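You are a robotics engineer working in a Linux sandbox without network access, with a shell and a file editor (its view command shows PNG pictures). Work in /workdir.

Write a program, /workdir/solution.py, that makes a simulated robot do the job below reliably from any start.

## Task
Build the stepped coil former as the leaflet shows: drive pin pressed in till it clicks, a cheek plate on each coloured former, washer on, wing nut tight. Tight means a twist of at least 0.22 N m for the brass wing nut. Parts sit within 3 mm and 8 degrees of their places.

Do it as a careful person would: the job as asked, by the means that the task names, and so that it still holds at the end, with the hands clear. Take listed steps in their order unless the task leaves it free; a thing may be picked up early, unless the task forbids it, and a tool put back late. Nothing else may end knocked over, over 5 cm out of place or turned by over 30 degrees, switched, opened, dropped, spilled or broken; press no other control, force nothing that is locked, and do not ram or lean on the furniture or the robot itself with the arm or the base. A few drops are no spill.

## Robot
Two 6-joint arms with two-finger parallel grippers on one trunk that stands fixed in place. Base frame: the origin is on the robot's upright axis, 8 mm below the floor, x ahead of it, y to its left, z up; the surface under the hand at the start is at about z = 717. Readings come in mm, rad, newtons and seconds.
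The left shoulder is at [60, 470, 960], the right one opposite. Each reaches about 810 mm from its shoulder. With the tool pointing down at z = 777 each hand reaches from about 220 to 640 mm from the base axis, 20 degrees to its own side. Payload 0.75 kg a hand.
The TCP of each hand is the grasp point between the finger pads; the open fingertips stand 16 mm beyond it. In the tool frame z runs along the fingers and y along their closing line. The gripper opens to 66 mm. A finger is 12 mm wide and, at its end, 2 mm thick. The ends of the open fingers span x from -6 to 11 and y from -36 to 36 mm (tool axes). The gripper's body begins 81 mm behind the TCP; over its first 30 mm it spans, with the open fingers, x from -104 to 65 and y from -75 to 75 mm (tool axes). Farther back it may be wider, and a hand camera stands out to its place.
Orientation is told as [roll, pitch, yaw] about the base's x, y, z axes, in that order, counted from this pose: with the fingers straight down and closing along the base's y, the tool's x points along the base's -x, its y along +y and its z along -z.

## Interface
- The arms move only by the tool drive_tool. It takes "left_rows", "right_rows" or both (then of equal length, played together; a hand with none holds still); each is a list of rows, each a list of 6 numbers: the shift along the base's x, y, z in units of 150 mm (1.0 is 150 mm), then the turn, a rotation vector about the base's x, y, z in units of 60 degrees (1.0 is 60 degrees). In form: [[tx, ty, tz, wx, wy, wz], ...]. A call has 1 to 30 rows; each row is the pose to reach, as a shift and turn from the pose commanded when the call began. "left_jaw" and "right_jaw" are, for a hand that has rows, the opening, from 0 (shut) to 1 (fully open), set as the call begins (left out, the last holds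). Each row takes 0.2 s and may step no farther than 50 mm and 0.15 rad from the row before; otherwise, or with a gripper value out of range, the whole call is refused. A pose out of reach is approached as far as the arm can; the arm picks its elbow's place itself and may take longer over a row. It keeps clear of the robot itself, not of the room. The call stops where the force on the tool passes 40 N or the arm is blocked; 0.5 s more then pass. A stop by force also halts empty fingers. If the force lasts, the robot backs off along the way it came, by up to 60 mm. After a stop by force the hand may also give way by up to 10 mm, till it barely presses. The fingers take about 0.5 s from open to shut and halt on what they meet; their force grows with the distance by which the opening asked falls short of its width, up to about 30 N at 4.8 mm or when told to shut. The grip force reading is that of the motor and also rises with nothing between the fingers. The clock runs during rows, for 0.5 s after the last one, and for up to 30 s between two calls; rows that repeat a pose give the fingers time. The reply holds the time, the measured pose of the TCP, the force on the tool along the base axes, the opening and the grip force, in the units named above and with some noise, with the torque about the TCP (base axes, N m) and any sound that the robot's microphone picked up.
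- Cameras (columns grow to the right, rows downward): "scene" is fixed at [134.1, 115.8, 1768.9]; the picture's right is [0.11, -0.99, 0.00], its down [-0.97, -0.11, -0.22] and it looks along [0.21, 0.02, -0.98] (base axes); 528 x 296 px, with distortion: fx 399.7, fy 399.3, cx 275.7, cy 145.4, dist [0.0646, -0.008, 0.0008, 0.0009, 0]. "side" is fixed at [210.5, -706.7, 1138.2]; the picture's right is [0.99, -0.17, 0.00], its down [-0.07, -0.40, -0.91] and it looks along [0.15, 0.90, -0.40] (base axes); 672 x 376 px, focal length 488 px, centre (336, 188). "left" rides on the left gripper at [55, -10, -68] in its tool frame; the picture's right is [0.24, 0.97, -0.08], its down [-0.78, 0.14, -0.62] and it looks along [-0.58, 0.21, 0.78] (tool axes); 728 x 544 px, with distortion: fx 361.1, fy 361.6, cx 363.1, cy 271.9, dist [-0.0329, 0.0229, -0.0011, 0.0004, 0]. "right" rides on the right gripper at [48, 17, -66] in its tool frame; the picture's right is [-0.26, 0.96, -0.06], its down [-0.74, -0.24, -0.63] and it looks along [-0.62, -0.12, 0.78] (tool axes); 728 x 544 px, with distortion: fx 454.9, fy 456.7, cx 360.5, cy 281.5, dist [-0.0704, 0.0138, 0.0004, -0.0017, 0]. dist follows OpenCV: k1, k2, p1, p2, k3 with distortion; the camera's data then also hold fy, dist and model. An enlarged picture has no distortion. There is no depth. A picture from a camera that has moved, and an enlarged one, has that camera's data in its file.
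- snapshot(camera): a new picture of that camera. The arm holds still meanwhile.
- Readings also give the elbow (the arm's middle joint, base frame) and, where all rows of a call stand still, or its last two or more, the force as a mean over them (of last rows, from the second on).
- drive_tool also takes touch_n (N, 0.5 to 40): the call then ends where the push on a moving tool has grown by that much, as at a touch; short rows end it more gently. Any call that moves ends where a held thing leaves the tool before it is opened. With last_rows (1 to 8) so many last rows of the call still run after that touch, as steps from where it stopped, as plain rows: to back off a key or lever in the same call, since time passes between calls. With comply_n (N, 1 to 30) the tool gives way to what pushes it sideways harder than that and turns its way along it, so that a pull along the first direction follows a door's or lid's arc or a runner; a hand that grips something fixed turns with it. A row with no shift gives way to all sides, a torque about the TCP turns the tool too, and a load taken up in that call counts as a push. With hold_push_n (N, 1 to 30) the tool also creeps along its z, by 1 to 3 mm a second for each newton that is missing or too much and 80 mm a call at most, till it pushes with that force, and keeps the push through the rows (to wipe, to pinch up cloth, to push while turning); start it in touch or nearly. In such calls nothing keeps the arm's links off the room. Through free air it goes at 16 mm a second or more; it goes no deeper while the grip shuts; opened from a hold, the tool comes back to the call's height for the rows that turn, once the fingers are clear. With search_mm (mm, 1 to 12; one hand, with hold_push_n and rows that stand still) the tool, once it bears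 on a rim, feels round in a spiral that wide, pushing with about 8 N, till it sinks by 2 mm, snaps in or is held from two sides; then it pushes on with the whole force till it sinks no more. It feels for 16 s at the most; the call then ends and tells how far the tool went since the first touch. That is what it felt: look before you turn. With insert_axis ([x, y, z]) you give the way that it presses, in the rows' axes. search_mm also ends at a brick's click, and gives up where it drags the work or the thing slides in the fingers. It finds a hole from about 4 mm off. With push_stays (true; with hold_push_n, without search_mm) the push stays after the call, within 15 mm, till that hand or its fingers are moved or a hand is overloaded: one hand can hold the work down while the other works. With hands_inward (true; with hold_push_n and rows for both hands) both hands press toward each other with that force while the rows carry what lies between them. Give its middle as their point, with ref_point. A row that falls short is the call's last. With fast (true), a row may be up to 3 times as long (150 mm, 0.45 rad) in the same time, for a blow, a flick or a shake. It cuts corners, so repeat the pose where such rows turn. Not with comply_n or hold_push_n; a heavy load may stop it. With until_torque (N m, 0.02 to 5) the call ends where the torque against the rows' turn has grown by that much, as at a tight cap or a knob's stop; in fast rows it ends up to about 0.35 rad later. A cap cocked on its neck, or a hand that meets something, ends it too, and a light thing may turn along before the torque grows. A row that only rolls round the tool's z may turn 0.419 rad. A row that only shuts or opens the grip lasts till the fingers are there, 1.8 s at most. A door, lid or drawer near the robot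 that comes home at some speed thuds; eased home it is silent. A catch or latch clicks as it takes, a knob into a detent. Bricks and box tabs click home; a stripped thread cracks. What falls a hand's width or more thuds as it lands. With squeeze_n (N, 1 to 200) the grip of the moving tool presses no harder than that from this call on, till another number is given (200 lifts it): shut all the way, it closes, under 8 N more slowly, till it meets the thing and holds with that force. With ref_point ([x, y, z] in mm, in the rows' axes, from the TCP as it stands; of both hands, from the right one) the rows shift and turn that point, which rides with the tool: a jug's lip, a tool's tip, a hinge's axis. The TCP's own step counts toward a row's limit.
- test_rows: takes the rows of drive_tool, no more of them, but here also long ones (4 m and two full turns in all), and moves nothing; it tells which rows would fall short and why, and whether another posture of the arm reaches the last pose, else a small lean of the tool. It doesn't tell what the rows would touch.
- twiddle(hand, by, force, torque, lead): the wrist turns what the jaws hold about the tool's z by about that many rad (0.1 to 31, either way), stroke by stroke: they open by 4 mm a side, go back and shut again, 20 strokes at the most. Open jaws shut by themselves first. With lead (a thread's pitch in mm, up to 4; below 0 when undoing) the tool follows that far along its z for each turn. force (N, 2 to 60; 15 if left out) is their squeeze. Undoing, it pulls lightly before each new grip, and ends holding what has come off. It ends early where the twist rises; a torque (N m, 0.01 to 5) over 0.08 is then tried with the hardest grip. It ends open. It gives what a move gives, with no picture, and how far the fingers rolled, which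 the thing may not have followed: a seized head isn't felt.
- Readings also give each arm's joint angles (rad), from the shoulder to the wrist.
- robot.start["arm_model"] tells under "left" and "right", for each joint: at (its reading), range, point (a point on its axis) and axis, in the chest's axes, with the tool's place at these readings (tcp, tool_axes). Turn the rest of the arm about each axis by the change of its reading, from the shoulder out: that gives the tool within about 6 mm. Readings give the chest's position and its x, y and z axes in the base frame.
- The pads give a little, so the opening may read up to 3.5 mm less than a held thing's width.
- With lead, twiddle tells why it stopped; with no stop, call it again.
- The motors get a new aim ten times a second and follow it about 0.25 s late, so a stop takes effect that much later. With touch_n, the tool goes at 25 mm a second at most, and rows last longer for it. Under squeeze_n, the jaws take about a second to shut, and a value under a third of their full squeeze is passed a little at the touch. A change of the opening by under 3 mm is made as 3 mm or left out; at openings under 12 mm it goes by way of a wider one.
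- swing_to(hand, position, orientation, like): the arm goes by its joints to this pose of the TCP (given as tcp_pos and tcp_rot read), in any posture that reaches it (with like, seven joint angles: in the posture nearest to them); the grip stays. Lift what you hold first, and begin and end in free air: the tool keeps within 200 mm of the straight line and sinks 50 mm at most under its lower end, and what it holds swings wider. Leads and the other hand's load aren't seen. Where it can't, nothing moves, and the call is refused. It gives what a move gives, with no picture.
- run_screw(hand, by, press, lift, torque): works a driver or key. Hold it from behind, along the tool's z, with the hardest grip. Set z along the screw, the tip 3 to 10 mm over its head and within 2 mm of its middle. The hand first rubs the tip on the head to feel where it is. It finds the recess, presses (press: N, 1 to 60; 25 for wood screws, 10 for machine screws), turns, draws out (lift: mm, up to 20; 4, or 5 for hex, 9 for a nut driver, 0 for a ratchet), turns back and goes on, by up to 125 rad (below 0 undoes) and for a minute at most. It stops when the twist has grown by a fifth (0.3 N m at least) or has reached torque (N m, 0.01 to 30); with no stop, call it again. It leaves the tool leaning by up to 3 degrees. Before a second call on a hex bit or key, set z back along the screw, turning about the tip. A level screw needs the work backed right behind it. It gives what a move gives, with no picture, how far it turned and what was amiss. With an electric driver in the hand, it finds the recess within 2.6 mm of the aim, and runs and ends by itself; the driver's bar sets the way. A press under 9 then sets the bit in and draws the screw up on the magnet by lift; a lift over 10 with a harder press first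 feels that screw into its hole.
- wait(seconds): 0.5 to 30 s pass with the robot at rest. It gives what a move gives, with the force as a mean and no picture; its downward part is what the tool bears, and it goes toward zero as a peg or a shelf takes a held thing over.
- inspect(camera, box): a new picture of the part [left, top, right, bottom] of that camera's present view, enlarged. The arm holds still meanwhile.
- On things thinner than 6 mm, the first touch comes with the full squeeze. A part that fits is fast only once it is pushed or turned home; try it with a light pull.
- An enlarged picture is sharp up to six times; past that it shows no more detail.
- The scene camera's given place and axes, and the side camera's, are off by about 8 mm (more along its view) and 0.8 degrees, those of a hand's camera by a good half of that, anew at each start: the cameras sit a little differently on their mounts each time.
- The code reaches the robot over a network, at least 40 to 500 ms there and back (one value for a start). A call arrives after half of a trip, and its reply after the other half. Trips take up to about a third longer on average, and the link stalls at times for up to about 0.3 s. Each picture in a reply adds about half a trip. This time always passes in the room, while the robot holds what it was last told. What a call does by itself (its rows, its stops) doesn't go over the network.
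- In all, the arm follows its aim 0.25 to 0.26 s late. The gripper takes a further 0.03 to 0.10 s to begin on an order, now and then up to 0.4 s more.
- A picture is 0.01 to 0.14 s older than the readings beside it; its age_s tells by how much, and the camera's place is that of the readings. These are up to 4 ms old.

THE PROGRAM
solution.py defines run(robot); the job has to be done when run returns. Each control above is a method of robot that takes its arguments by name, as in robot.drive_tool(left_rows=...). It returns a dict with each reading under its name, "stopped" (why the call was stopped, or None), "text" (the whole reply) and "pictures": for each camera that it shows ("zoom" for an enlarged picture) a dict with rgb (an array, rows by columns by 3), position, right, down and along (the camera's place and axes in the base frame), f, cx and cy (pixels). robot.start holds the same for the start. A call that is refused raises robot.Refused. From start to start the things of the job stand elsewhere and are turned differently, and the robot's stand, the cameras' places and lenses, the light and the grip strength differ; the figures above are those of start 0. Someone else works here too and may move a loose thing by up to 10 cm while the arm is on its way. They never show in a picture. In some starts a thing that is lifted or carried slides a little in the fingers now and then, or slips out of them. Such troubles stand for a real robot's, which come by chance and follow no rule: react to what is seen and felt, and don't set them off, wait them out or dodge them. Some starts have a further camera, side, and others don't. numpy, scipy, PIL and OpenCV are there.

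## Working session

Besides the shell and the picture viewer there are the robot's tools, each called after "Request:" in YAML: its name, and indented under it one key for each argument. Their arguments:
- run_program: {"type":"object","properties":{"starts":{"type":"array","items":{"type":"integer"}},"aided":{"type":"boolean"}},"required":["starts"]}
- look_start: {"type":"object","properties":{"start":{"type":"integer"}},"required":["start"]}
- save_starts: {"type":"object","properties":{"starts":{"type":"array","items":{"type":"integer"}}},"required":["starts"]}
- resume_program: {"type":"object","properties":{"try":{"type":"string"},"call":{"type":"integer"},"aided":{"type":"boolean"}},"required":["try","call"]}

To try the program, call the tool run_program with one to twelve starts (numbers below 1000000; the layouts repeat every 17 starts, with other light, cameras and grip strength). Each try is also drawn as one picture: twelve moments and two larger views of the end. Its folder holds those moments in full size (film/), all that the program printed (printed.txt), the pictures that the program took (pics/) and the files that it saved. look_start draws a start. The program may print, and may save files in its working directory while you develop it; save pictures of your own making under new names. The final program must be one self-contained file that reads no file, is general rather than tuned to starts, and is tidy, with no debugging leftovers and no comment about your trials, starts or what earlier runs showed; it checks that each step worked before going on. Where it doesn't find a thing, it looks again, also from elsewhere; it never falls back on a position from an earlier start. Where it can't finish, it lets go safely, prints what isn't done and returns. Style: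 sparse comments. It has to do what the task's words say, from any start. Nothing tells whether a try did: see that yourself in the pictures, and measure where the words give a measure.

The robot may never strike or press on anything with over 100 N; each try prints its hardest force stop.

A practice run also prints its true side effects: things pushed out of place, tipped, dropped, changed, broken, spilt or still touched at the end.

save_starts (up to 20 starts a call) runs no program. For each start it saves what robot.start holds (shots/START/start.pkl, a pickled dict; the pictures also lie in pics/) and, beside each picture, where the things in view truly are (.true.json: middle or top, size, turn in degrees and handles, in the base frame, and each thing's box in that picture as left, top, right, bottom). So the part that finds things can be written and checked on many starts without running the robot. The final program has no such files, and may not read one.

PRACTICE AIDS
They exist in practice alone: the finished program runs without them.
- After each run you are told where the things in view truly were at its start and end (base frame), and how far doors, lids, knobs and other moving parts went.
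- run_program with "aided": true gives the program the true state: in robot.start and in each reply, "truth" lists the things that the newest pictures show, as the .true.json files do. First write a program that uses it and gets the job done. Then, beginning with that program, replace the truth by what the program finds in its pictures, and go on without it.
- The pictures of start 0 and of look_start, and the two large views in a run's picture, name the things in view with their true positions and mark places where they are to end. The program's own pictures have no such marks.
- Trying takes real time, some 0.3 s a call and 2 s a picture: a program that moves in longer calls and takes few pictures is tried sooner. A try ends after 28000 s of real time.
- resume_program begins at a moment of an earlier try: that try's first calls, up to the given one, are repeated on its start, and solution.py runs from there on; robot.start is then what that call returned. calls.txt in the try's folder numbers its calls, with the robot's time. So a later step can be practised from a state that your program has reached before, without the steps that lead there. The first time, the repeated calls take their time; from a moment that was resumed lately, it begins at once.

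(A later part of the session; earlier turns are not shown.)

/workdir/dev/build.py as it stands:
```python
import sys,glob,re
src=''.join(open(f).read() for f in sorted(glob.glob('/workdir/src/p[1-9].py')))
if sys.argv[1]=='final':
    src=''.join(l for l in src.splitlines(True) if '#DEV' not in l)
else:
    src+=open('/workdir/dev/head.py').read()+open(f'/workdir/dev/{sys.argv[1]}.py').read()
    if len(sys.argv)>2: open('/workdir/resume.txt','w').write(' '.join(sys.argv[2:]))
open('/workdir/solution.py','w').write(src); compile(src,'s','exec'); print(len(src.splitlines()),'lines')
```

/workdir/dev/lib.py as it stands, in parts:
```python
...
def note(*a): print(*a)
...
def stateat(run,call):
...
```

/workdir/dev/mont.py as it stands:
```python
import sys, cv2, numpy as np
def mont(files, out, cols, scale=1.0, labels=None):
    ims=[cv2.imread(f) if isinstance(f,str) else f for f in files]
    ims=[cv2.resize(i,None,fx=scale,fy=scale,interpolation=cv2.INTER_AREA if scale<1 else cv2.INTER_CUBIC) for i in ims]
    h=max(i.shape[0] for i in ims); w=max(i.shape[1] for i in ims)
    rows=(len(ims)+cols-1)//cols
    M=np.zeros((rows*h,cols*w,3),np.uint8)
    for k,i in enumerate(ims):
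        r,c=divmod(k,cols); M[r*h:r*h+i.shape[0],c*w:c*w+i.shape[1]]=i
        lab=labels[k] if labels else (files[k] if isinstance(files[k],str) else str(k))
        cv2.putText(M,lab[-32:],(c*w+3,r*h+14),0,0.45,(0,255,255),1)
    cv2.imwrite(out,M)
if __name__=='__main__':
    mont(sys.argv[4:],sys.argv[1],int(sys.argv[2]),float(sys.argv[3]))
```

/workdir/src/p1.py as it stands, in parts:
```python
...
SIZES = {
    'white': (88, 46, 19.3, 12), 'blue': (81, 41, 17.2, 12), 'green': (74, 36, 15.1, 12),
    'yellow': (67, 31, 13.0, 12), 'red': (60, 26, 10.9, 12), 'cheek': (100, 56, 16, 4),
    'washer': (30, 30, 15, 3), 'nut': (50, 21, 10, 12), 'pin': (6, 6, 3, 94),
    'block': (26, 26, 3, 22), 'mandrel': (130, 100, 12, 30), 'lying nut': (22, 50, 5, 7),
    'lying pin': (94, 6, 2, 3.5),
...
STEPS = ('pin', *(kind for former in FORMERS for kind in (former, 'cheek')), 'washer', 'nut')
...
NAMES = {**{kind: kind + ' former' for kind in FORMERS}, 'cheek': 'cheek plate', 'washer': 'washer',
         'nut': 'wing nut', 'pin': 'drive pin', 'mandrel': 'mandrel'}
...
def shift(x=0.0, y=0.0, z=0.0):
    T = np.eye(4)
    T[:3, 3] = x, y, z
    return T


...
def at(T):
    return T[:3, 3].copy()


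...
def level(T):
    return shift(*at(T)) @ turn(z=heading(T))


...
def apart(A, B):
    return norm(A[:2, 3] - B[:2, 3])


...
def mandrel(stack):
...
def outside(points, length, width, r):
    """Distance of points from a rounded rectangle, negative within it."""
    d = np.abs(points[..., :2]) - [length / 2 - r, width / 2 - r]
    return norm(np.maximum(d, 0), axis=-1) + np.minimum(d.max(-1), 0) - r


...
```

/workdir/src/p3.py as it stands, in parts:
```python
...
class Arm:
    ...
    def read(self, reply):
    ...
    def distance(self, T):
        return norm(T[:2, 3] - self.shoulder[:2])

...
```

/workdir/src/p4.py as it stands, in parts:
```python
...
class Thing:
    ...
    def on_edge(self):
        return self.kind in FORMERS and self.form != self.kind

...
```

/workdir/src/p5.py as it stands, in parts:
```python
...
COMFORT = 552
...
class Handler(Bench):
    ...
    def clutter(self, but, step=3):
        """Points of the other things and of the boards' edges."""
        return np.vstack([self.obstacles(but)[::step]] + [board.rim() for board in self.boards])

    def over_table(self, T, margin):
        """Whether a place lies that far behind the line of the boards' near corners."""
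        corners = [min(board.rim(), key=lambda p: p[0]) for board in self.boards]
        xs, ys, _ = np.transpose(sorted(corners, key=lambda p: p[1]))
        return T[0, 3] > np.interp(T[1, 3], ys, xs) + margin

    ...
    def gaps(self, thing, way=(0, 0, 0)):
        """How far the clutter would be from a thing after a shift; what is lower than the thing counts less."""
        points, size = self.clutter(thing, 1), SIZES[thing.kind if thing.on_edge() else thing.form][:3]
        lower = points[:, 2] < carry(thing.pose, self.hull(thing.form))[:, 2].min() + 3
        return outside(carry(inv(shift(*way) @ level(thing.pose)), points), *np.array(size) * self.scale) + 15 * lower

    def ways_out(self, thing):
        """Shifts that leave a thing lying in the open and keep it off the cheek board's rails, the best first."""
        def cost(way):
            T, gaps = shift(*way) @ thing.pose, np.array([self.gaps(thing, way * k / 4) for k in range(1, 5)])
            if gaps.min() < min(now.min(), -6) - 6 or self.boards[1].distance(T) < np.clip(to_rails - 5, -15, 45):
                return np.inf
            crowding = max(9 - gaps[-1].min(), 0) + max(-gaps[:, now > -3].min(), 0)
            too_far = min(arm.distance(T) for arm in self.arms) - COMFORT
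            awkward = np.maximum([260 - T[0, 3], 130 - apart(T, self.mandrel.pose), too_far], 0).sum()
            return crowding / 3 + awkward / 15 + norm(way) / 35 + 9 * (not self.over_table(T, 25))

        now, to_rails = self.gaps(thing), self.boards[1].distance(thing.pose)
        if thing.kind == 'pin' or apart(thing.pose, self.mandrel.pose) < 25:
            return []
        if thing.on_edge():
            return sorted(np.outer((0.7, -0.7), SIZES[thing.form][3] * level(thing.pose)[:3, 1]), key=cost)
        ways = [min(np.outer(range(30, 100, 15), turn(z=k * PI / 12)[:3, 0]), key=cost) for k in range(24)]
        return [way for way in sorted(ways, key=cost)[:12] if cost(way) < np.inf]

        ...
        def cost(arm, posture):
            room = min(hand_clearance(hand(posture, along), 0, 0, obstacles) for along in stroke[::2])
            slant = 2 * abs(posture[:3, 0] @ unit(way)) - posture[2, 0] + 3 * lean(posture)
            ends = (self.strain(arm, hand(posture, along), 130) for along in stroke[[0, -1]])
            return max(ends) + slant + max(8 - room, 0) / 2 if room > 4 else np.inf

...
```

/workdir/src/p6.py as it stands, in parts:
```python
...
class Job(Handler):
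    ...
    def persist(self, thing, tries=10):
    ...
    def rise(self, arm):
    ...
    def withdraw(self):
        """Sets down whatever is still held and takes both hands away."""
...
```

```bash
cd /workdir && python3 - <<'E'
s=open('src/p5.py').read()
a='''            if gaps.min() < min(now.min(), -6) - 6 or self.boards[1].distance(T) < np.clip(to_rails - 5, -15, 45):
                return np.inf
'''
b='''            barred = gaps.min() < min(now.min(), -6) - 6 or self.boards[1].distance(T) < np.clip(to_rails - 5, -15, 45)
'''
assert a in s; s=s.replace(a,b)
a="norm(way) / 35 + 9 * (not self.over_table(T, 25))"
assert a in s; s=s.replace(a,a+" + 100 * barred")
a="[:12] if cost(way) < np.inf]"
assert a in s; s=s.replace(a,"[:12] if cost(way) < 100]")
open('src/p5.py','w').write(s)
E
cd dev && time python3 z6.py; cat lib.py | head -60; ls /workdir/dev; cat e24.py; cat e25.py; cat head.py
```

```text
074_start2 548 cheek [196.09 183.22 711.72] mandrel [288.51  92.29 735.67] gap 38.2 rails 125.0 [[65.0, 37.0], [64.0, 64.0], [58.0, 16.0], [60.0, 0.0], [38.0, 65.0], [8.0, 29.0]]
RAKE cheek left [196.09 183.22 711.72] 0.00031848717398586706 [64.95 37.5   0.  ] 3.370779606676158 [0.83 0.34 0.43]
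    16.0 s
074_start12 1345 lying nut [352.18 -86.57 714.08] mandrel [339.64  -4.77 736.99] gap 3.5 rails 169.0 [[72.0, -19.0], [39.0, -23.0], [21.0, -21.0], [-21.0, -21.0], [15.0, -26.0], [-26.0, -15.0]]
RAKE lying nut right [352.18 -86.57 714.08] 0.27060662864898666 [ 72.44 -19.41   0.  ] 3.0480207589283843 [0.   0.73 0.68]
    16.4 s
074_start12 359 cheek [359.66  83.33 721.29] mandrel [340.05  -3.98 736.72] gap -26.0 rails -1.0 [[15.0, -26.0], [21.0, -21.0], [52.0, -30.0], [-58.0, -16.0], [-26.0, -15.0], [-21.0, -21.0]]
RAKE cheek left [359.66  83.33 721.29] 0.2443876874527074 [ 15.   -25.98   0.  ] 1.6922584130151717 [-0.64 -0.64  0.43]
    14.1 s
074_start12 837 cheek [380.23  66.11 717.73] mandrel [339.4   -4.93 737.66] gap -13.3 rails 14.0 [[87.0, -23.0], [26.0, -15.0], [-30.0, 0.0], [30.0, 0.0], [21.0, -21.0], [-29.0, -8.0]]
RAKE cheek left [380.23  66.11 717.73] 0.221179103394822 [ 86.93 -23.29   0.  ] 1.916514527467348 [-0.34 -0.83  0.43]
    15.5 s
074_start12 889 cheek [355.57  70.07 720.63] mandrel [339.42  -4.74 737.51] gap -19.3 rails 12.0 [[87.0, -23.0], [26.0, -15.0], [21.0, -21.0], [-29.0, -8.0], [-90.0, 0.0], [30.0, 0.0]]
RAKE cheek left [355.57  70.07 720.63] 0.35345813673901066 [ 86.93 -23.29   0.  ] 1.534214365886142 [-0.34 -0.83  0.43]
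    15.1 s
074_start12 255 white [283.44 -74.89 720.63] mandrel [339.84  -4.01 736.76] gap 11.6 rails 164.0 [[-21.0, -21.0], [-15.0, -26.0], [-8.0, -29.0], [-26.0, -15.0], [-0.0, -30.0], [8.0, -29.0]]
RAKE white right [283.44 -74.89 720.63] 0.0004817039453587508 [-21.21 -21.21   0.  ] 1.2715691493723649 [-0.64  0.64  0.43]
    15.3 s
074_start5 473 blue [393.33 -74.29 716.14] mandrel [345.84  -1.54 730.87] gap -12.6 rails 224.0 [[-19.0, -72.0], [21.0, 21.0], [39.0, 22.0], [-0.0, -75.0], [58.0, 16.0], [15.0, 26.0]]
RAKE blue right [393.33 -74.29 716.14] 0.0006806427196139297 [-19.41 -72.44   0.  ] 1.3663377589113557 [-0.83  0.34  0.43]
    15.2 s
074_start5 232 white [387.61 -56.38 728.67] mandrel [345.96  -1.52 730.87] gap -15.6 rails 207.0 [[75.0, 0.0], [43.0, 12.0], [52.0, 30.0], [-0.0, -90.0], [29.0, -8.0], [-23.0, -87.0]]
RAKE white right [387.61 -56.38 728.67] 0.4471611643612633 [75.  0.  0.] 1.9460366856595401 [-0.34  0.83  0.43]
    15.0 s
074_start14 472 cheek [291.9  149.42 716.06] mandrel [288.59  90.44 730.5 ] gap -12.9 rails 118.0 [[38.0, 65.0], [19.0, 72.0], [0.0, 60.0], [53.0, 53.0], [-16.0, 58.0], [78.0, 45.0]]
RAKE cheek left [291.9  149.42 716.06] 0.4041661426743973 [37.5  64.95  0.  ] 2.9108467830194353 [-0.73  0.    0.68]
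    15.3 s
074_start17 513 green [360.61  74.41 728.05] mandrel [298.32 130.65 745.08] gap 0.3 rails 200.0 [[58.0, 16.0], [65.0, 37.0], [60.0, 0.0], [53.0, 53.0], [29.0, -8.0], [-30.0, 0.0]]
RAKE green left [360.61  74.41 728.05] 8.682297469388565e-05 [57.96 15.53  0.  ] 3.1072606002834933 [0.34 0.83 0.43]
    14.0 s
074_start17 865 standing red [315.47  64.02 740.8 ] mandrel [297.86 130.81 745.04] gap -5.5 rails 207.0 [[3.0, 18.0], [-3.0, -18.0]]
RAKE standing red right [315.47  64.02 740.8 ] 0.0002703943343031467 [ 2.66 18.01 -0.  ] 3.390216071587356 [-0.28  0.68  0.68]
    1.0 s
074_start14 1282 nut [288.57  46.88 730.02] mandrel [289.98  87.52 729.89] gap -9.2 rails 220.0 [[23.0, -87.0], [45.0, -78.0], [-0.0, -90.0], [64.0, -64.0], [-45.0, -78.0], [-23.0, -87.0]]
RAKE nut right [288.57  46.88 730.02] 0.5802370691719514 [ 63.64 -63.64   0.  ] 4.686215827505231 [0.   0.73 0.68]
    18.9 s
074_start9 797 cheek [451.28 286.62 713.5 ] mandrel [432.66 142.47 733.52] gap 6.9 rails 22.0 [[-30.0, 0.0], [29.0, -8.0], [-29.0, -8.0], [26.0, -15.0], [-26.0, -15.0], [21.0, -21.0]]
RAKE cheek left [451.28 286.62 713.5 ] 0.0007942612465671489 [-30.   0.   0.] 1.5178024274743 [-0.   -0.9   0.43]
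    16.1 s
place 0.2385477812128604 [341.  252.  718.9] 0.0
5.20747709274292
place 0.2385477812128604 [341.  252.  718.9] 2.6179938779914944
5.0869317054748535
import sys,pickle,glob,time,os
for f in sorted(glob.glob('/workdir/src/p[1-9].py')): exec(compile(open(f).read(),f,'exec'))
from mont import mont
np.set_printoptions(precision=2,suppress=True,linewidth=200)
def draw(pic,items,im=None):
    im=pic.rgb[...,::-1].astype(np.uint8).copy() if im is None else im
    e=cv2.morphologyEx(pic.clear,cv2.MORPH_GRADIENT,np.ones((2,2)))>0; im[e]=(255,255,0)
    for M,T in items:
        C=inv(pic.cam)@T; L,_=visible(pic,M,C)
        if len(L):
          for u in project(pic,L,C)[1]: cv2.circle(im,tuple(int(v) for v in np.round(u*16)),20,(255,0,255),-1,cv2.LINE_AA,4)
    return im
KIND={'mandrel':'mandrel','brown':'cheek','wide':'washer','drive':'pin','brass':'nut',**{k:k for k in FORMERS}}
def truth(tr,s=0.96):
    out=[]
    for t in tr:
        k=KIND.get(t['name'].split()[0])
        if k:
            z=t['foot_top_z'][0]+SIZES[k][3]*s if k in('mandrel','nut') else t['centre'][2]+SIZES[k][3]*s/2
            out.append((k,shift(*t['centre'][:2],z)@turn(z=np.radians(t['yaw'])),t.get('tilt')))
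    return out
def tscale(tr):
    v=[t['size'][0]/130 for t in tr if t['name'].startswith('mandrel')]+[t['size'][0]/100 for t in tr if t['name'].startswith('brown')][:1]+[t['size'][0]/SIZES[t['name'].split()[0]][0] for t in tr if t['name'].endswith('former')]
    return float(np.mean(v))
def note(*a): print(*a)
def log(*a,**k): pass
def show(*a): pass
import json
def runpics(run):
    """(entry, Picture) for the shown pictures of a run, matched by content."""
    E=[e for e in pickle.load(open(f'/workdir/runs/{run}/log.pkl','rb')) if e['tag']=='show']
    fs=sorted(glob.glob(f'/workdir/runs/{run}/pics/*zoom.png')); th=np.array([cv2.resize(cv2.imread(f),(48,36),interpolation=cv2.INTER_AREA) for f in fs],float); out=[]
    for e in E:
        t=cv2.resize(cv2.imdecode(e['jpg'],1),(48,36),interpolation=cv2.INTER_AREA); f=fs[np.argmin(np.median(np.abs(th-t),(1,2,3))+0.1*np.abs(th-t).mean((1,2,3)))]
        d=json.load(open(f[:-3]+'json')); d['rgb']=cv2.imread(f)[...,::-1]; p=Picture(d); p.cam=e['cam']; p.file=f
        if 'clear' in e: p.clear=cv2.imdecode(e['clear'],0)
        out.append((e,p))
    return out
class Fake:
    def __init__(s,k): s.start=pickle.load(open(f'/workdir/shots/{k}/start.pkl','rb'))
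    def test_rows(s,**k): return {'text':''}
def jobat(run,tag=None):
    S=[pickle.loads(e['st']) for e in pickle.load(open(f'/workdir/runs/{run}/log.pkl','rb')) if e['tag']=='state']
    st=[s for s in S if tag in(None,s['tag'])][0]; j=Job(Fake(int(run.split('start')[1])%17)); j.__dict__.update(st['job'])
    j.things=[Thing(d['kind'],d['pose'],d.get('known',True)) for d in st['things']]
    for a,d in zip(j.arms,st['arms']): a.__dict__.update(d)
    j.make_way=lambda *a:None; j.boards=[Board(*b) for b in st.get('boards',[])]
    return j
def loadpic(j,run,n,width=66):
    f=f'/workdir/runs/{run}/pics/{n:03d}_zoom.png'; d=json.load(open(f[:-3]+'json')); d['rgb']=cv2.imread(f)[...,::-1]; p=Picture(d); p.file=f
    arm=min(j.arms,key=lambda a:abs(a.lens.f-p.f)); T=p.cam@inv(arm.given_mount)
    e=arm.error; arm.error=0*e; q=arm.joints(T); arm.error=e
    p.arm,p.q=arm,q; p.cam=arm.pose(q)@arm.mount; arm.width=width; arm.cover_fingers(p); return p
def stateat(run,call):
    L=pickle.load(open(f'/workdir/runs/{run}/log.pkl','rb'))
    st=pickle.loads([e for e in L if e['tag']=='state' and e['call']<=call][-1]['st']); j=Job(Fake(int(run.split('start')[1])%17)); j.__dict__.update(st['job'])
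    j.things=[Thing(d['kind'],d['pose'],d.get('known',True)) for d in st['things']]
    for a,d in zip(j.arms,st['arms']): a.__dict__.update(d)
    j.make_way=lambda *a:None; j.boards=[Board(*b) for b in st.get('boards',[])]
    S=[e for e in L if e['tag']=='show' and e['call']<=call and e['name'].startswith('spot')]
base.py
build.py
byc.py
cams.py
dry.py
e1.py
e10.py
e11.py
e12.py
e13.py
e14.py
e15.py
e16.py
e2.py
e20.py
e21.py
e22.py
e23.py
e24.py
e25.py
e3.py
e4.py
e5.py
e6.py
e7.py
e8.py
e9.py
ed.py
full.py
head.py
kin0.py
lib.py
lint.py
mont.py
o.sh
peek.py
pinlib.py
pins.pkl
pins45.pkl
plot.py
q.py
sh.py
showrec.py
t1.py
t2.py
t3.py
t4.py
t5.py
t6.py
t7.py
t8.py
t9.py
tl.py
u1.py
u10.py
u11.py
u2.py
u3.py
u4.py
u5.py
u6.py
u7.py
u8.py
u9.py
vis0.py
w1.py
w10.py
w11.py
w12.py
w13.py
w14.py
w15.py
w2.py
w3.py
w30.py
w31.py
w31b.py
w32.py
w33.py
w34.py
w35.py
w36.py
w37.py
w38.py
w4.py
w40.py
w41.py
w42.py
w43.py
w44.py
w5.py
w6.py
w7.py
w8.py
w9.py
x1.py
x2.py
x3.py
x4.py
x5.py
x6.py
x7.py
y1.py
y2.py
z1.py
z2.py
z3.py
z4.py
z5.py
z6.py
def main(j):
    for a in j.arms: a.lead = np.zeros(6); a.heard = 'click'
    first = '199' in open('/workdir/resume.txt').read()
    j.stack = STEPS[:3 if first else 2]
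    x, y, yaw = (339, -2, 3.0) if first else (286, 95, 0)
    j.mandrel.pose = shift(x, y, j.mandrel.pose[2, 3]) @ turn(z=yaw); j.mandrel.known = False
    cheek = min(j.every('cheek'), key=lambda t: apart(t.pose, j.mandrel.pose))
    j.things = [t for t in j.things if t.kind not in ('pin', 'white') and not (first and t is cheek)]
    t = j.every('blue')[0] if first else cheek
    if not first: t.pose = shift(295, 30, 800); t.misses[0] = 1
    t.known = False
    for a in j.arms: j.rise(a)
    j.find(j.mandrel); j.find(t)
    send = Arm.send
    def spy(self, rows, opening=None, **o):
        r = send(self, rows, opening, **o); s = self.side
        note('  send', s, len(rows), opening, o, 'tip', carry(self.pose(), [0, 0, TIP]), 'w', self.width, 'F', r[s + '_force'], 'g', r[s + '_grasp_force'], r['stopped'])
        return r
    Arm.send = spy
    j.persist(t, 4); note('DONE'); print('DONE'); j.withdraw()
_run = run
def run(robot):
    _run(robot)
    raise RuntimeError('end of measurement; this build does not do the job')
def main(j):
    fresh = not j.things
    if fresh: j.survey(); checkpoint(j, 'survey')
    rng = np.random.default_rng(int(j.scale * 1e4) + len(j.stack))
    seen, read = {}, j.robot._r.inspect
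    def inspect(**k):
        NCALL[0] += 1; r = read(**k); seen['truth'] = r.get('truth'); log('truth', truth_=r.get('truth')); return r
    j.robot.inspect = inspect
    approach, dropped = Job.approach, set()
    def dropping(self, arm, height):
        t = arm.load
        if t.kind == 'pin' or t in dropped: return approach(self, arm, height)
        dropped.add(t)
        here, m = arm.pose(), self.mandrel.pose
        for _ in range(50):
            d = at(here) - at(m); d[2] = 0
            r = rng.uniform(40, 105) if rng.random() < 0.55 else rng.uniform(100, max(norm(d), 110))
            p = at(m) + r * carry(turn(z=rng.normal() * 25 / r), unit(d)); p[2] = self.cruise(arm) + 8
            T = shift(*p - at(here)) @ here @ turn(rng.normal() * 0.15, rng.normal() * 0.15, rng.normal() * 0.3)
            if p[0] > 260 and arm.strain(T) < 4: break
        else: return approach(self, arm, height)
        self.go(arm, T); arm.jaws(arm.width + 7); arm.unload()
        note('DROP', t.kind, p, r); t.known = False; checkpoint(self, 'drop')
        raise Trouble('practice drop')
    Job.approach = dropping
    Job.turn_nut = lambda *a: None
    for t in j.things:
        if not t.known and t.kind in NAMES:
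            with suppress(Missing): j.find(t)
    for kind in STEPS[len(j.stack):]:
        t = min(j.every(kind), key=lambda t: (not t.known, apart(t.pose, j.mandrel.pose)))
        try:
            j.persist(t, 7); j.stack += (kind,); j.things.remove(t); note('OK', kind)
        except Trouble as e:
            note('FAILED', kind, e); print('FAILED', NCALL[0], kind, e); j.things.remove(t)
            if kind == 'pin' or j.holder(): break
            for a in j.arms: j.rise(a)
        checkpoint(j, kind)
    j.withdraw()
_run = run
def run(robot):
    _run(robot)
    raise RuntimeError('end of measurement; this build does not do the job')


import pickle, os, sys, time, traceback
np.set_printoptions(precision=2, suppress=True, linewidth=220)
LOG = []; NCALL = [0]; NOTES = open('notes.txt', 'w'); CLOCK = [0]
def note(*a):
    print(NCALL[0], *[round(float(x), 3) if isinstance(x, (float, np.floating)) else x for x in a], file=NOTES, flush=True)
def log(tag, **k):
    if 'reply' in k: k['reply'] = {a: b for a, b in k['reply'].items() if a not in ('pictures', 'truth')}
    LOG.append(dict(tag=tag, call=NCALL[0], **k))
def show(tag, pic, items):
    im = pic.rgb[..., ::-1].astype(np.uint8).copy()
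    for M, T in items:
        C = inv(pic.cam) @ T; L, _ = visible(pic, M, C)
        if len(L):
            for u in project(pic, L, C)[1]: cv2.circle(im, tuple(int(v) for v in np.round(u * 16)), 18, (255, 0, 255), -1, cv2.LINE_AA, 4)
    LOG.append(dict(tag='show', name=tag, call=NCALL[0], jpg=cv2.imencode('.jpg', im, [1, 80])[1], cam=pic.cam, clear=cv2.imencode('.png', pic.clear)[1], poses=[T for _, T in items]))
class Spy:
    def __init__(self, robot): self._r = robot; self.start = robot.start; self.Refused = robot.Refused
    def __getattr__(self, name):
        f = getattr(self._r, name)
        def call(**k):
            NCALL[0] += 1; r = f(**k); CLOCK[0] = r.get('clock', CLOCK[0])
            if r.get('stopped'): note('STOPPED', r['stopped'])
            for key in r:
                if 'sound' in key or 'hear' in key: note('SOUND', r[key])
            return r
        return call
def checkpoint(job, tag):
    def flat(a): return {k: v for k, v in a.__dict__.items() if k not in ('robot', 'load', 'arms', 'things', 'mandrel', 'sample', 'boards', 'lens')}
    idx = lambda t: job.things.index(t) if t in job.things else None
    st = dict(job=flat(job), arms=[flat(a) for a in job.arms], things=[dict(t.__dict__, misses=None) for t in job.things], loads=[idx(a.load) for a in job.arms], call=NCALL[0], clock=CLOCK[0], tag=tag, boards=[tuple(b) for b in job.boards], lens=[dict(a.lens.__dict__, rgb=None, light=None) if tag == 'survey' else None for a in job.arms])
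    LOG.append(dict(tag='state', st=pickle.dumps(st), call=NCALL[0])); note('CHECKPOINT', tag, 't', CLOCK[0], 'cpu', time.process_time())
def restore(robot, cls):
    run_, call = open('/workdir/resume.txt').read().split()
    st = pickle.loads([e for e in pickle.load(open(f'/workdir/runs/{run_}/log.pkl', 'rb')) if e['tag'] == 'state' and e['call'] == int(call)][-1]['st'])
    job = cls.__new__(cls); job.__dict__.update(st['job']); job.robot = robot; NCALL[0] = st['call']
    job.things = [Thing.__new__(Thing) for _ in st['things']]; job.arms = [Arm.__new__(Arm) for _ in st['arms']]
    for t, d in zip(job.things, st['things']): t.form = d['kind']; t.__dict__.update(d); t.misses = Counter()
    for a, d, k in zip(job.arms, st['arms'], st['loads']): a.moves_here = 0; a.heard = ''; a.__dict__.update(d); a.robot = robot; a.load = None if k is None else job.things[k]; q = a.q; a.read(robot.start); a.lead = a.lead + q - a.q
    job.boards = [Board(*b) for b in st['boards']]
    for a, d in zip(job.arms, pickle.loads([e for e in pickle.load(open(f'/workdir/runs/{run_}/log.pkl', 'rb')) if e['tag'] == 'state'][0]['st'])['lens']): a.lens = Picture.__new__(Picture); a.lens.__dict__.update(d)
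    return job
def run(robot):
    robot = Spy(robot)
    try:
        main(restore(robot, Job) if robot.start.get('clock', 1) > 0 else Job(robot))
    except Exception:
        note(traceback.format_exc()); print(traceback.format_exc()[-600:])
    finally:
        note('END t', CLOCK[0], 'cpu', time.process_time()); pickle.dump(LOG, open('log.pkl', 'wb'))
real	3m22.115s
user	3m21.391s
sys	0m0.423s
```

```bash
cd /workdir/dev && cat > z7.py <<'E'
from lib import *
j,t=stateat('074_start17',865); t.form='standing red'
self,thing=j,t
now=self.gaps(thing); print(now.min(), [(x.kind,x.known,at(x.pose)) for x in j.things])
for way in np.outer((0.7, -0.7), SIZES[thing.form][3] * level(thing.pose)[:3, 1]):
    T, gaps = shift(*way) @ thing.pose, np.array([self.gaps(thing, way * k / 4) for k in range(1, 5)])
    pts=self.clutter(thing,1)
    print(way,gaps.min(),pts[gaps[-1].argmin()],self.boards[1].distance(T),gaps[-1].min(),gaps[:, now > -3].min(),min(arm.distance(T) for arm in self.arms) - COMFORT,apart(T,self.mandrel.pose),self.over_table(T,25))
E
python3 z7.py; grep -n -A12 "RAKE standing" ../runs/074_start17/notes.txt | cut -c1-200 | head -40
```

```text
-5.517242383834592 [('red', True, array([315.47,  64.02, 740.8 ])), ('mandrel', True, array([297.86, 130.81, 745.04])), ('cheek', True, array([353.15, 508.38, 737.78])), ('block', True, array([ 305.54, -158.01,  745.73])), ('nut', True, array([ 249.27, -136.24,  736.13])), ('washer', True, array([245.11, 317.15, 737.13]))]
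[ -2.66 -18.01   0.  ] -12.149542896205709 [297.25  55.72 724.66] 224.61262777408848 -5.051328176246052 -10.61367182375394 -58.49862091146349 86.09939263243628 True
[ 2.66 18.01 -0.  ] -10.228732198526863 [310.42  85.34 729.9 ] 189.19753766574257 -10.228732198526863 -10.228732198526863 -86.14159364951081 52.82147876838225 True
607:867 RAKE standing red right [315.47  64.02 740.8 ] 0.0 [ -2.53 -17.15   0.  ] 2.276 [ 0.34 -0.83 -0.43]
608-871 refresh red 1.0 0.147 [-0.01  0.63  0.1  -0.    0.   -0.04]
609-872    settle [ -2.76  13.33 -42.55]
610-873    settle [-2.7  -0.89 -4.04]
611-874    settle [-0.7  -0.39 -0.74]
612-875 in hole [1.33 1.37 2.04] [-4.3 -6.7  2.7]
613-877 raked [0.99 0.5  0.22] [ 4.9  8.  -3.2]
614-890 spot red [313.52  49.77 735.57] [1.0, 1.0, 1.0, 1.0, 1.0, 1.0]
615-890 FOUND red [313.52  49.77 735.57] 0.0 1.0
616-891 plan red 3.864 left tilt 0.5 38.765 0 10
617-893    settle [-0.86  0.23 -1.11]
618-894 refresh red 1.0 1.0 [ 0.02 -0.17  0.73 -0.    0.   -0.06]
619-894    settle [ -0.84   0.05 -44.39]
```

```bash
cd /workdir && grep -n "^BOARD\|^SIZES\|^FORMERS\|^POST_TOP" -A3 src/p1.py | head -30; python3 - <<'E'
s=open('src/p5.py').read()
a="[:, 2].min() + 3\n        return outside("
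assert a in s; s=s.replace(a,"[:, 2].min() + (12 if thing.on_edge() else 3)\n        return outside(")
open('src/p5.py','w').write(s)
E
cd dev; python3 z7.py; cat ../src/p4.py
```

```text
26:SIZES = {
27-    'white': (88, 46, 19.3, 12), 'blue': (81, 41, 17.2, 12), 'green': (74, 36, 15.1, 12),
28-    'yellow': (67, 31, 13.0, 12), 'red': (60, 26, 10.9, 12), 'cheek': (100, 56, 16, 4),
29-    'washer': (30, 30, 15, 3), 'nut': (50, 21, 10, 12), 'pin': (6, 6, 3, 94),
--
33:FORMERS = ('white', 'blue', 'green', 'yellow', 'red')
34-STEPS = ('pin', *(kind for former in FORMERS for kind in (former, 'cheek')), 'washer', 'nut')
35-PLATES = FORMERS + ('cheek', 'washer')
36-FALLEN = {'nut': 'lying nut', **{kind: 'standing ' + kind for kind in FORMERS}}
37:SIZES.update({FALLEN[kind]: (SIZES[kind][0], SIZES[kind][3], 1, SIZES[kind][1]) for kind in FORMERS})
38-HUES = {'red': 0, 'yellow': 48, 'green': 130, 'blue': 220}
39-NAMES = {**{kind: kind + ' former' for kind in FORMERS}, 'cheek': 'cheek plate', 'washer': 'washer',
40-         'nut': 'wing nut', 'pin': 'drive pin', 'mandrel': 'mandrel'}
1.44313684793093 [('red', True, array([315.47,  64.02, 740.8 ])), ('mandrel', True, array([297.86, 130.81, 745.04])), ('cheek', True, array([353.15, 508.38, 737.78])), ('block', True, array([ 305.54, -158.01,  745.73])), ('nut', True, array([ 249.27, -136.24,  736.13])), ('washer', True, array([245.11, 317.15, 737.13]))]
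[ -2.66 -18.01   0.  ] 2.850457103794291 [297.25  55.72 724.66] 224.61262777408848 9.948671823753948 2.850457103794291 -58.49862091146349 86.09939263243628 True
[ 2.66 18.01 -0.  ] -10.228732198526863 [310.42  85.34 729.9 ] 189.19753766574257 -10.228732198526863 -10.228732198526863 -86.14159364951081 52.82147876838225 True


# ---------------------------------------------------------------- the bench

STOCK = {**dict.fromkeys(SIZES, 1), 'cheek': len(FORMERS)}
# Nominal height of each thing's top over the table while it lies ready on its board.
READY = {**dict.fromkeys(FORMERS, 20), 'cheek': 22, 'washer': 21, 'nut': 20, 'block': 30, 'mandrel': 30, 'pin': 102}
BOARD = 8.0


class Board(namedtuple('Board', 'pose length width')):
    def rim(self):
        return carry(self.pose, outline(self.length, self.width, 1, 0)[:, :3])

    def distance(self, T):
        return outside(at(inv(self.pose) @ T), self.length, self.width, 1)


class Thing:
    """A part; its form is its kind, unless it has fallen over."""

    def __init__(self, kind, pose, known=True):
        self.kind, self.form, self.pose, self.known = kind, kind, pose, known
        self.misses = Counter()

    def seen_as(self, f):
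        self.form, self.pose, self.known = f.form or self.kind, f.pose, True

    def on_edge(self):
        return self.kind in FORMERS and self.form != self.kind

    def grip_frame(self):
        return level(self.pose) if self.form == 'lying nut' else self.pose


class Bench:
    """Knows where things are, and looks for them."""

    def __init__(self, robot):
        self.robot = robot
        self.arms = [Arm(robot, 'left'), Arm(robot, 'right')]
        self.scale, self.table = 0.97, 712.0
        self.things, self.boards, self.stack = [], [], ()

    def shape(self, kind):
        return shape(kind, self.scale, self.stack if kind == 'mandrel' else ())

    def every(self, kind):
        return [thing for thing in self.things if thing.kind == kind]

    @property
    def mandrel(self):
        return self.every('mandrel')[0]

    def seat(self, kind):
        """Where the next thing belongs, in the mandrel's frame."""
        if kind == 'pin':
            return shift(PIN_X * self.scale, 0, PIN_TOP * self.scale)
        return shift(z=self.scale * sum(SIZES[k][3] for k in self.stack[1:] + (kind,)))

    def other(self, arm):
        return self.arms[arm is self.arms[0]]

    def cruise(self, arm):
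        """The height at which the hand and its load pass over the post."""
        hang = TIP + (78 if arm.load and arm.load.form == 'pin' else 8)
        return self.table + (READY['mandrel'] + POST_TOP) * self.scale + hang + 18

    def park(self, arm):
        place = shift(arm.shoulder[0] + 250, arm.shoulder[1] + 20 * arm.out, self.table + 270) @ DOWNWARD
        if norm(at(place) - at(arm.pose())) > 40:
            arm.travel(place, self.cruise(arm))

    def make_way(self, arm, goal):
        other = self.other(arm)
        if min(apart(other.pose(), T) for T in (goal, arm.pose())) < 380 or other.pose()[1, 3] * other.out < 150:
            self.park(other)

    def go(self, arm, goal, **options):
        self.make_way(arm, goal)
        arm.travel(goal, self.cruise(arm), **options)

    def look(self, arm):
        pic = arm.look()
        arm.cover_fingers(pic)
        return pic

    def hull(self, kind):
        length, width, r, height = np.array(SIZES[kind]) * self.scale
        return np.vstack([outline(length, width, 0.99 * r, z)[:, :3] for z in (0, -height)])

    def cover_load(self, pic):
        arm = pic.arm
        if arm.load:
            pic.cover(carry(inv(arm.mount) @ arm.held, self.hull(arm.load.form)))
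        return pic

    def viewpoint(self, arm, place, roll, distance=270, sway=0.0, tilts=(0.3, 0.1, -0.1, -0.35)):
        """A pose from which the hand's camera looks down on a place, as steeply as the arm allows."""
        spot = at(arm.mount) + distance * unit([-0.42, -arm.mount[1, 3] / 83, 1])
        yaw = np.arctan2(place[1] - arm.shoulder[1], place[0] - arm.shoulder[0]) + roll
        for tilt, short in product(tilts, (0, 0.12)):
            x, y = place[:2] + short * (arm.shoulder[:2] - place[:2])
            T = shift(x, y, self.table + 20) @ turn(z=yaw) @ turn(sway, tilt) @ DOWNWARD @ shift(*-spot)
            if 200 < T[0, 3] < max(place[0] + 40, 480) and arm.joints(T) is not None:
                return T
        return None

    def middle_of(self, pic):
        ray = pic.cam[:3, :3] @ [0, -0.25 if pic.arm else 0, 1]
        return (at(pic.cam) + ray * (self.table - pic.cam[2, 3]) / ray[2])[:2]

    def right_colour(self, form, pic, T):
        """Whether a plate seen at T has its own colour; their outlines differ little."""
        kind = form.split()[-1]
        if kind not in FORMERS + ('cheek',):
            return True
        uv = pic.pixels(carry(inv(pic.cam) @ T, self.hull(form) * [0.72, 0.72, 0]))
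        if not pic.shows(uv).any():
            return False
        rgb = np.median(pic.sample(uv[None, pic.shows(uv)], pic.rgb), 1, keepdims=True)
        hue, saturation, _ = cv2.cvtColor(rgb / 255, cv2.COLOR_RGB2HSV)[0, 0]
        colour = 'white' if saturation < 0.28 else min(HUES, key=lambda name: abs(wrap(hue - HUES[name], 360)))
        return colour in ('red', 'yellow') if kind == 'cheek' else colour == kind

    def landmarks_in(self, pic):
        found, middle = [], self.middle_of(pic)
        for kinds, count, period in ((FORMERS, 2, PI), (['cheek'], 5, PI), (['mandrel'], 1, 2 * PI)):
            models = [self.shape(kind) for kind in kinds]
            top = self.table + READY[kinds[0]] * self.scale
            for kind, model, poses in zip(kinds, models, scan(pic, models, [*middle, top], 220, 2.5, count, period)):
                found += [(kind, fit([pic], model, T, FREE, 6)) for T in poses]
        kept = []
        for kind, f in sorted(found, key=lambda item: -item[1].quality):
            alone = all(apart(f.pose, g.pose) > 20 for _, g in kept)
            if alone and f.quality > 0.8 and f.shown > 0.7 and self.right_colour(kind, pic, f.pose):
                kept.append((kind, f))
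        return kept

    def sighting(self, pic, thing, f):
        seen = inv(pic.cam) @ f.pose
        seen[:3, 3] /= self.scale
        return Sighting(pic, thing, seen, f.info)

    def adjust(self, pics, sightings):
        self.scale, marks = calibrate(self.arms, sightings, self.scale)
        note('cal', len(sightings), self.scale)  #DEV
        for thing, T in marks.items():
            thing.pose = T
        self.table = np.median([T[2, 3] - READY[thing.kind] * self.scale for thing, T in marks.items()])
        for pic in pics:
            pic.cam = pic.arm.pose(pic.q) @ pic.arm.mount

    def survey(self):
        """Looks over the bench from many sides, calibrates both arms and lists the things."""
        pics, sightings = [], []
        for arm in self.arms:
            far = 430 if arm.out > 0 else -270
            ys = np.linspace(far, 70, 4)
            views = [(350, ys[0], 0, 290, 0), (350, ys[1], -0.9, 260, 0.2), (380, ys[2], -1.9, 280, -0.1),
                     (330, ys[1], -2.5, 230, 0), (330, ys[2], -0.6, 230, -0.2), (380, ys[3], 0, 280, 0),
                     (380, ys[2], 0.7, 260, 0.2), (380, ys[0], 1.5, 270, -0.2), (340, ys[1], 2.4, 280, 0.1),
                     (350, ys[3], 1.0, 260, 0)]
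            own = []
            for x, y, *how in views:
                T = self.viewpoint(arm, np.array([x, y]), *how)
                if T is not None:
                    self.go(arm, T, opening=OPEN)
                    own.append(arm.look())
            arm.find_mount(own)
            for pic in own:
                arm.cover_fingers(pic)
                pic.cam = arm.pose(pic.q) @ arm.mount
                pics.append(pic)
                found = self.landmarks_in(pic)
                for kind, f in found:
                    known = [thing for thing in self.every(kind) if apart(thing.pose, f.pose) < 35]
                    if not known:
                        self.things.append(Thing(kind, f.pose))
                    sightings.append(self.sighting(pic, (known or self.things)[-1], f))
                if found:
                    self.adjust(pics, sightings)
        sightings = []
        for pic, thing in product(pics, self.things):
            f = fit([pic], self.shape(thing.kind), thing.pose, FREE, 1.5)
            if f.quality > 0.8 and f.shown > 0.7:
                sightings.append(self.sighting(pic, thing, f))
        if min(sum(o.pic.arm is arm for o in sightings) for arm in self.arms) < 8:
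            raise Trouble('too few parts are in view')
        self.adjust(pics, sightings)
        counts, self.things = Counter(o.mark for o in reversed(sightings)), []
        for thing, count in counts.items():
            mistaken = any(n > count and apart(other.pose, thing.pose) < 20 for other, n in counts.items())
            if not mistaken and thing.pose[2, 3] > self.table and len(self.every(thing.kind)) < STOCK[thing.kind]:
                self.things.append(thing)
        self.list_the_rest(pics)
        for pic in pics: show('survey', pic, [(self.shape(t.kind), t.pose) for t in self.things] + [(Shape(outline(*b[1:], 1, 0), []), b.pose) for b in self.boards])  #DEV
        note('table', self.table, [(t.kind, at(t.pose).round().tolist(), t.known) for t in self.things], [np.r_[at(b.pose), b[1:]] for b in self.boards])  #DEV

    def list_the_rest(self, pics):
        """Adds the boards, the small things and whatever the survey has not shown yet."""
        for group, others in ((FORMERS, ('mandrel', 'block', 'nut', 'pin')), (('cheek',), ('washer',))):
            seen = [at(thing.pose) for thing in self.things if thing.kind in group]
            if not seen:
                raise Trouble('a board of parts is not in view')
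            middle = shift(*np.mean(seen, 0))
            self.boards.append(self.board(pics, middle))
            arm = min(self.arms, key=lambda arm: arm.distance(middle))
            for kind in others + group:
                while len(self.every(kind)) < STOCK[kind]:
                    thing = Thing(kind, middle, known=False)
                    self.things.append(thing)
                    f = self.spot(thing, [pic for pic in pics if pic.arm is arm])
                    if self.convincing(thing, f):
                        thing.seen_as(f)

    def board(self, pics, middle):
        """The wooden board round middle, told from the table by its warmer colour."""
        span, top = np.arange(-280, 280, 2.0), self.table + BOARD * self.scale
        grid = np.dstack(np.meshgrid(span + middle[0, 3], span + middle[1, 3], top))
        warmth, voters = np.zeros((2, *grid.shape[:2]))
        for pic in pics:
            uv = pic.pixels(carry(inv(pic.cam), grid))
            red, _, blue = np.moveaxis(pic.sample(uv, pic.rgb), 2, 0)
            warmth += pic.shows(uv) * (red - blue) / (red + blue + 10)
            voters += pic.shows(uv)
        warmth /= np.maximum(voters, 1)
        near = norm(grid - at(middle), axis=2) < 90
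        wood = warmth > (np.median(warmth[near]) + np.percentile(warmth[voters > 0], 40)) / 2
        for thing in self.things:
            if thing.kind in FORMERS:
                wood &= outside(carry(inv(thing.pose), grid), *SIZES[thing.kind][:3]) > 5
        labels = cv2.connectedComponents(cv2.morphologyEx(np.uint8(wood), cv2.MORPH_OPEN, np.ones((7, 7))))[1]
        points = grid[np.isin(labels, labels[near]) & (labels > 0)]
        if not len(points):
            raise Trouble('a board of parts is not in view')
        centre, size, degrees = cv2.minAreaRect(np.float32(points[:, :2]))
        return Board(shift(*centre, top) @ turn(z=np.radians(degrees)), *size)

    def guesses(self, kind, pic):
        """Poses at which a thing might lie in a picture: on a board, on the table or on the post."""
        tops = {READY.get(kind, SIZES[kind][3]), SIZES[kind][3] + BOARD}
        areas = [([*self.middle_of(pic), self.table + top * self.scale], 200) for top in tops]
        if self.stack and kind != 'mandrel':
            areas += [(carry(self.mandrel.pose, z * UP), 50) for z in (self.seat(kind)[2, 3], POST_TOP * self.scale)]
        step, period = 1.25 if SIZES[kind][0] < 55 else 2.5, 2 * PI if kind in ('mandrel', 'lying nut') else PI
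        poses = [T for area in areas for T in scan(pic, [self.shape(kind)], *area, step, STOCK[kind] + 1, period)[0]]
        tilts = product((0, 0.2, -0.2), (0.27, -0.27)) if kind == 'lying nut' else [(0, 0)]
        return [T @ turn(*tilt) for tilt, T in product(tilts, poses)]

    def clicked(self):
        return any(sound in arm.heard for arm in self.arms for sound in ('snap', 'click'))

    def pin_in_hole(self, pics):
        """The best fit of the pin as it stands, and may lean, in the mandrel."""
        length = (PIN_TOP + 8) * self.scale
        model = Shape(self.shape('pin').lines + np.r_[length * UP, np.zeros(7)], [])
        pivot = self.mandrel.pose @ self.seat('pin') @ shift(z=4 * (not self.clicked()) - length)
        best = max((fit(pics, model, pivot @ turn(*tilt), (0.3, 0.3, 1, 0.05, 0.05, 0.001), 2)
                    for tilt in product(np.arange(-3, 4) * 0.025, repeat=2)), key=lambda f: f.quality)
        return best._replace(pose=best.pose @ shift(z=length))

    def standing_pins(self, pics):
        middle = [*np.mean([self.middle_of(pic) for pic in pics], 0), self.table + READY['pin'] * self.scale]
        poses = scan_upright(pics, 3 * self.scale, 94 * self.scale, middle, 330, 10)
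        return [fit(pics, self.shape('pin'), T, FLAT, 2) for T in poses if apart(T, self.mandrel.pose) > 40]

    def lying_pins(self, pics):
        radius, length, fits = 3 * self.scale, 94 * self.scale, []
        for pic in pics:
            streaks = scan_lying(pic, radius, length, [*self.middle_of(pic), self.table], 200)
            for T, (height, slant) in product(streaks, [(3, 0), *product((11, 20, 30), (0, 0.25, -0.25))]):
                lift = (at(pic.cam) - at(T)) * height / (pic.cam - T)[2, 3]
                f = fit(pics, self.shape('lying pin'), shift(*lift) @ T @ turn(y=slant), (9, 9, 9, 0.001, 0.2, 0.2), 6)
                for x in sorted(range(-20, 21, 2), key=abs) if f.quality > 0.35 else ():
                    pose = f.pose @ shift(x)
                    likeness = gleam(pics, at(pose @ shift(length / 2)), at(pose @ shift(-length / 2)), radius)
                    fits.append(f._replace(pose=pose, quality=(f.quality + likeness) / 2, form='lying pin'))
        return fits

    def resting(self, form, pics):
        model, fits = self.shape(form), []
        for pic in pics:
            for T in self.guesses(form, pic):
                alone = fit([pic], model, T, FREE, 4)
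                if alone.quality > 0.45 and self.right_colour(form, pic, alone.pose):
                    starts = (T, FLAT), (level(alone.pose), FLAT), (alone.pose, FREE)
                    fits += [fit(pics, model, *start, 2)._replace(form=form) for start in starts]
        return fits

    def spot(self, thing, pics, place=None):
        """The best fit of a thing to all the pictures together, which may be those of one place."""
        kind = thing.kind
        if kind == 'pin':
            fits = self.standing_pins(pics) + [self.pin_in_hole(pics)]
            fits = [f for f in fits if place is None or apart(f.pose, place) < 130] + self.lying_pins(pics)
        else:
            fits = self.resting(kind, pics)
        if kind in FALLEN:
            fits += [f for f in self.resting(FALLEN[kind], pics) if kind == 'nut' or f.quality > 0.8]
        if kind == 'mandrel' and STEPS[len(self.stack)] in PLATES:
            ahead = copy(self)  # The next plate may have fallen onto the post.
            ahead.stack += (STEPS[len(self.stack)],)
            fits += ahead.resting(kind, pics)
        fits = [f for f in fits if f.shown > 0.7 and f.pose[2, 3] > self.table - 4
                and self.near_boards(f.pose, kind) and self.vacant(thing, f.pose)]
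        best = max(fits, key=lambda f: f.quality - 0.03 * (lean(f.pose) > 0.01), default=Fit(thing.pose, 0, 0, None))
        note('spot', best.form or kind, at(best.pose), sorted([round(float(f.quality), 2) for f in fits])[::-1][:6])  #DEV
        show('spot ' + kind, pics[-1], [(self.shape(best.form or kind), best.pose)])  #DEV
        return best

    def convincing(self, thing, f):
        """Whether a fit leaves no doubt; bare metal and things on the post show fewer of their edges."""
        if thing.kind in ('pin', 'mandrel'):
            return f.quality > 0.6
        return f.quality > (0.65 if apart(f.pose, self.mandrel.pose) < 5 else 0.75)

    def near_boards(self, T, kind):
        return min(board.distance(T) for board in self.boards) < (230 if kind == 'mandrel' else 140)

    def vacant(self, thing, T):
        """Whether no other thing is known to be at T."""
        others = [other for other in self.things if other.known and other is not thing]
        if thing.kind == 'pin':
            return True
        if self.mandrel in others and apart(T, self.mandrel.pose) < 30:
            return (inv(self.mandrel.pose @ self.seat(thing.kind)) @ T)[2, 3] > -2.5
        return all(norm(at(T) - at(other.pose)) > 10 for other in others)

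    def look_around(self, place, distance=290, **how):
        """Pictures of a place from up to three sides."""
        arm, pics = min(self.arms, key=lambda arm: arm.distance(place) + 150 * bool(arm.load)), []
        distance += 60 * bool(arm.load)
        views = [self.viewpoint(arm, at(place), roll, distance, **how) for roll in (0, 0.8, -0.8, 1.6, -1.6, 2.3, -2.3)]
        views = [T for T in views if T is not None][:3]
        for T in sorted(views, key=lambda T: arm.joints(T)[5], reverse=bool(arm.q[5] > 0)):
            self.go(arm, T, opening=None if arm.load else OPEN)
            pics.append(self.cover_load(self.look(arm)))
        return pics

    def search(self, thing, place):
        """The best fit of a thing round a place; what may be the pin is looked at from the sides as well."""
        pics = self.look_around(place)
        f = self.spot(thing, pics, place) if len(pics) > 1 else Fit(thing.pose, 0, 0, None)
        if thing.kind == 'pin' and f.quality > 0.45:
            f = self.spot(thing, pics[:1] + self.look_around(f.pose, 270, tilts=(-0.1, -0.35)), f.pose)
        return f

    def find(self, thing):
        """Looks for a thing where it was last, then around there, then all over the bench."""
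        last, fits = shift(*np.clip(at(thing.pose)[:2], [220, -450], [520, 600])), []
        places = [shift(x, y) for x, y in product((220, 340, 460), range(-450, 650, 150))]
        places = [place for place in places if self.near_boards(place, thing.kind)]
        for place in [last] + sorted(places, key=lambda place: abs(apart(place, last) - 90)):
            fits.append(self.search(thing, place))
            alike = [f for f in fits if f.quality > 0.5 and norm(at(f.pose) - at(fits[-1].pose)) < 8]
            if self.convincing(thing, fits[-1]) or (thing.kind == 'pin' and len(alike) > 2):
                note('FOUND', alike[-1].form, at(alike[-1].pose), lean(alike[-1].pose), alike[-1].quality)  #DEV
                return thing.seen_as(alike[-1])
        best = max(fits, key=lambda f: f.quality)
        if best.quality < 0.55:
            raise Missing(f'the {NAMES[thing.kind]} is nowhere to be seen')
        note('FOUND at last', best.form, at(best.pose), lean(best.pose), best.quality)  #DEV
        return thing.seen_as(best)
```

```bash
cd /workdir && cat > dev/e26.py <<'E'
def main(j):
    Job.turn_nut = lambda *a: None
    kind = STEPS[len(j.stack)]
    lost = [t for t in j.things if not t.known and t.kind in NAMES]
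    note('LOST', [t.kind for t in lost], kind)
    t = lost[0]
    for a in j.arms: j.rise(a)
    j.mandrel.known = False
    try:
        j.persist(t, 7); note('DONE'); print('DONE')
    except Trouble as e:
        note('FAILED', e); print('FAILED', e)
    j.withdraw()
_run = run
def run(robot):
    _run(robot)
    raise RuntimeError('end of measurement; this build does not do the job')
E
grep -n "CHECKPOINT\|FAILED\|DROP" runs/074_start2/notes.txt | cut -c1-120 | tail -32; grep -n "CHECKPOINT\|FAILED\|DROP" runs/074_start12/notes.txt | cut -c1-120 | tail -6; sed -n '534,538p' runs/074_start2/calls.txt | cut -c1-160; python3 dev/build.py e26 074_start12 1266
```

```text
235:335 DROP blue [372.67 -35.24 874.75] 152.744
236:335 CHECKPOINT drop t 726.9 cpu 155.185
272:386 CHECKPOINT blue t 828.7 cpu 164.12
285:404 DROP cheek [348.26 331.16 874.75] 246.912
286:404 CHECKPOINT drop t 859.2 cpu 164.789
319:448 CHECKPOINT cheek t 954.9 cpu 176.245
332:465 DROP green [ 339.57 -104.4   874.75] 202.713
333:465 CHECKPOINT drop t 988.5 cpu 177.282
370:519 CHECKPOINT green t 1110.7 cpu 185.808
382:536 DROP cheek [299.65 166.23 874.75] 74.951
383:536 CHECKPOINT drop t 1143.0 cpu 186.492
703:896 FAILED cheek the cheek plate cannot be reached
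704:896 CHECKPOINT cheek t 1345.1 cpu 243.425
717:913 DROP yellow [343.17 -88.48 874.75] 188.813
718:913 CHECKPOINT drop t 1391.9 cpu 244.503
752:965 CHECKPOINT yellow t 1512.3 cpu 256.212
765:983 DROP cheek [301.42 493.59 874.75] 401.761
766:983 CHECKPOINT drop t 1542.2 cpu 256.9
800:1030 CHECKPOINT cheek t 1641.2 cpu 270.734
814:1049 DROP red [294.91 -70.89 874.75] 163.766
815:1049 CHECKPOINT drop t 1675.7 cpu 271.758
849:1099 CHECKPOINT red t 1782.5 cpu 287.042
862:1117 DROP cheek [401.96 412.4  874.75] 340.639
863:1117 CHECKPOINT drop t 1813.4 cpu 287.719
894:1163 CHECKPOINT cheek t 1906.7 cpu 304.952
915:1197 DROP washer [291.75 150.76 874.75] 57.539
916:1197 CHECKPOINT drop t 1980.9 cpu 321.386
956:1258 CHECKPOINT washer t 2107.2 cpu 355.15
986:1301 DROP nut [357.    14.35 874.75] 104.499
987:1301 CHECKPOINT drop t 2196.7 cpu 363.453
1123:1563 FAILED nut the wing nut is on its side
1124:1563 CHECKPOINT nut t 2999.5 cpu 680.843
760:1200 CHECKPOINT drop t 2853.3 cpu 448.314
789:1247 CHECKPOINT washer t 2980.5 cpu 472.738
804:1266 DROP nut [280.6  -70.72 877.26] 89.199
805:1266 CHECKPOINT drop t 3016.8 cpu 475.156
852:1381 FAILED nut the wing nut cannot be reached
853:1381 CHECKPOINT nut t 3462.2 cpu 706.647
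534 1137.0 s drive_tool
535 1140.7 s drive_tool
536 1143.0 s drive_tool
537 1145.7 s drive_tool
538 1145.9 s inspect
2140 lines
```

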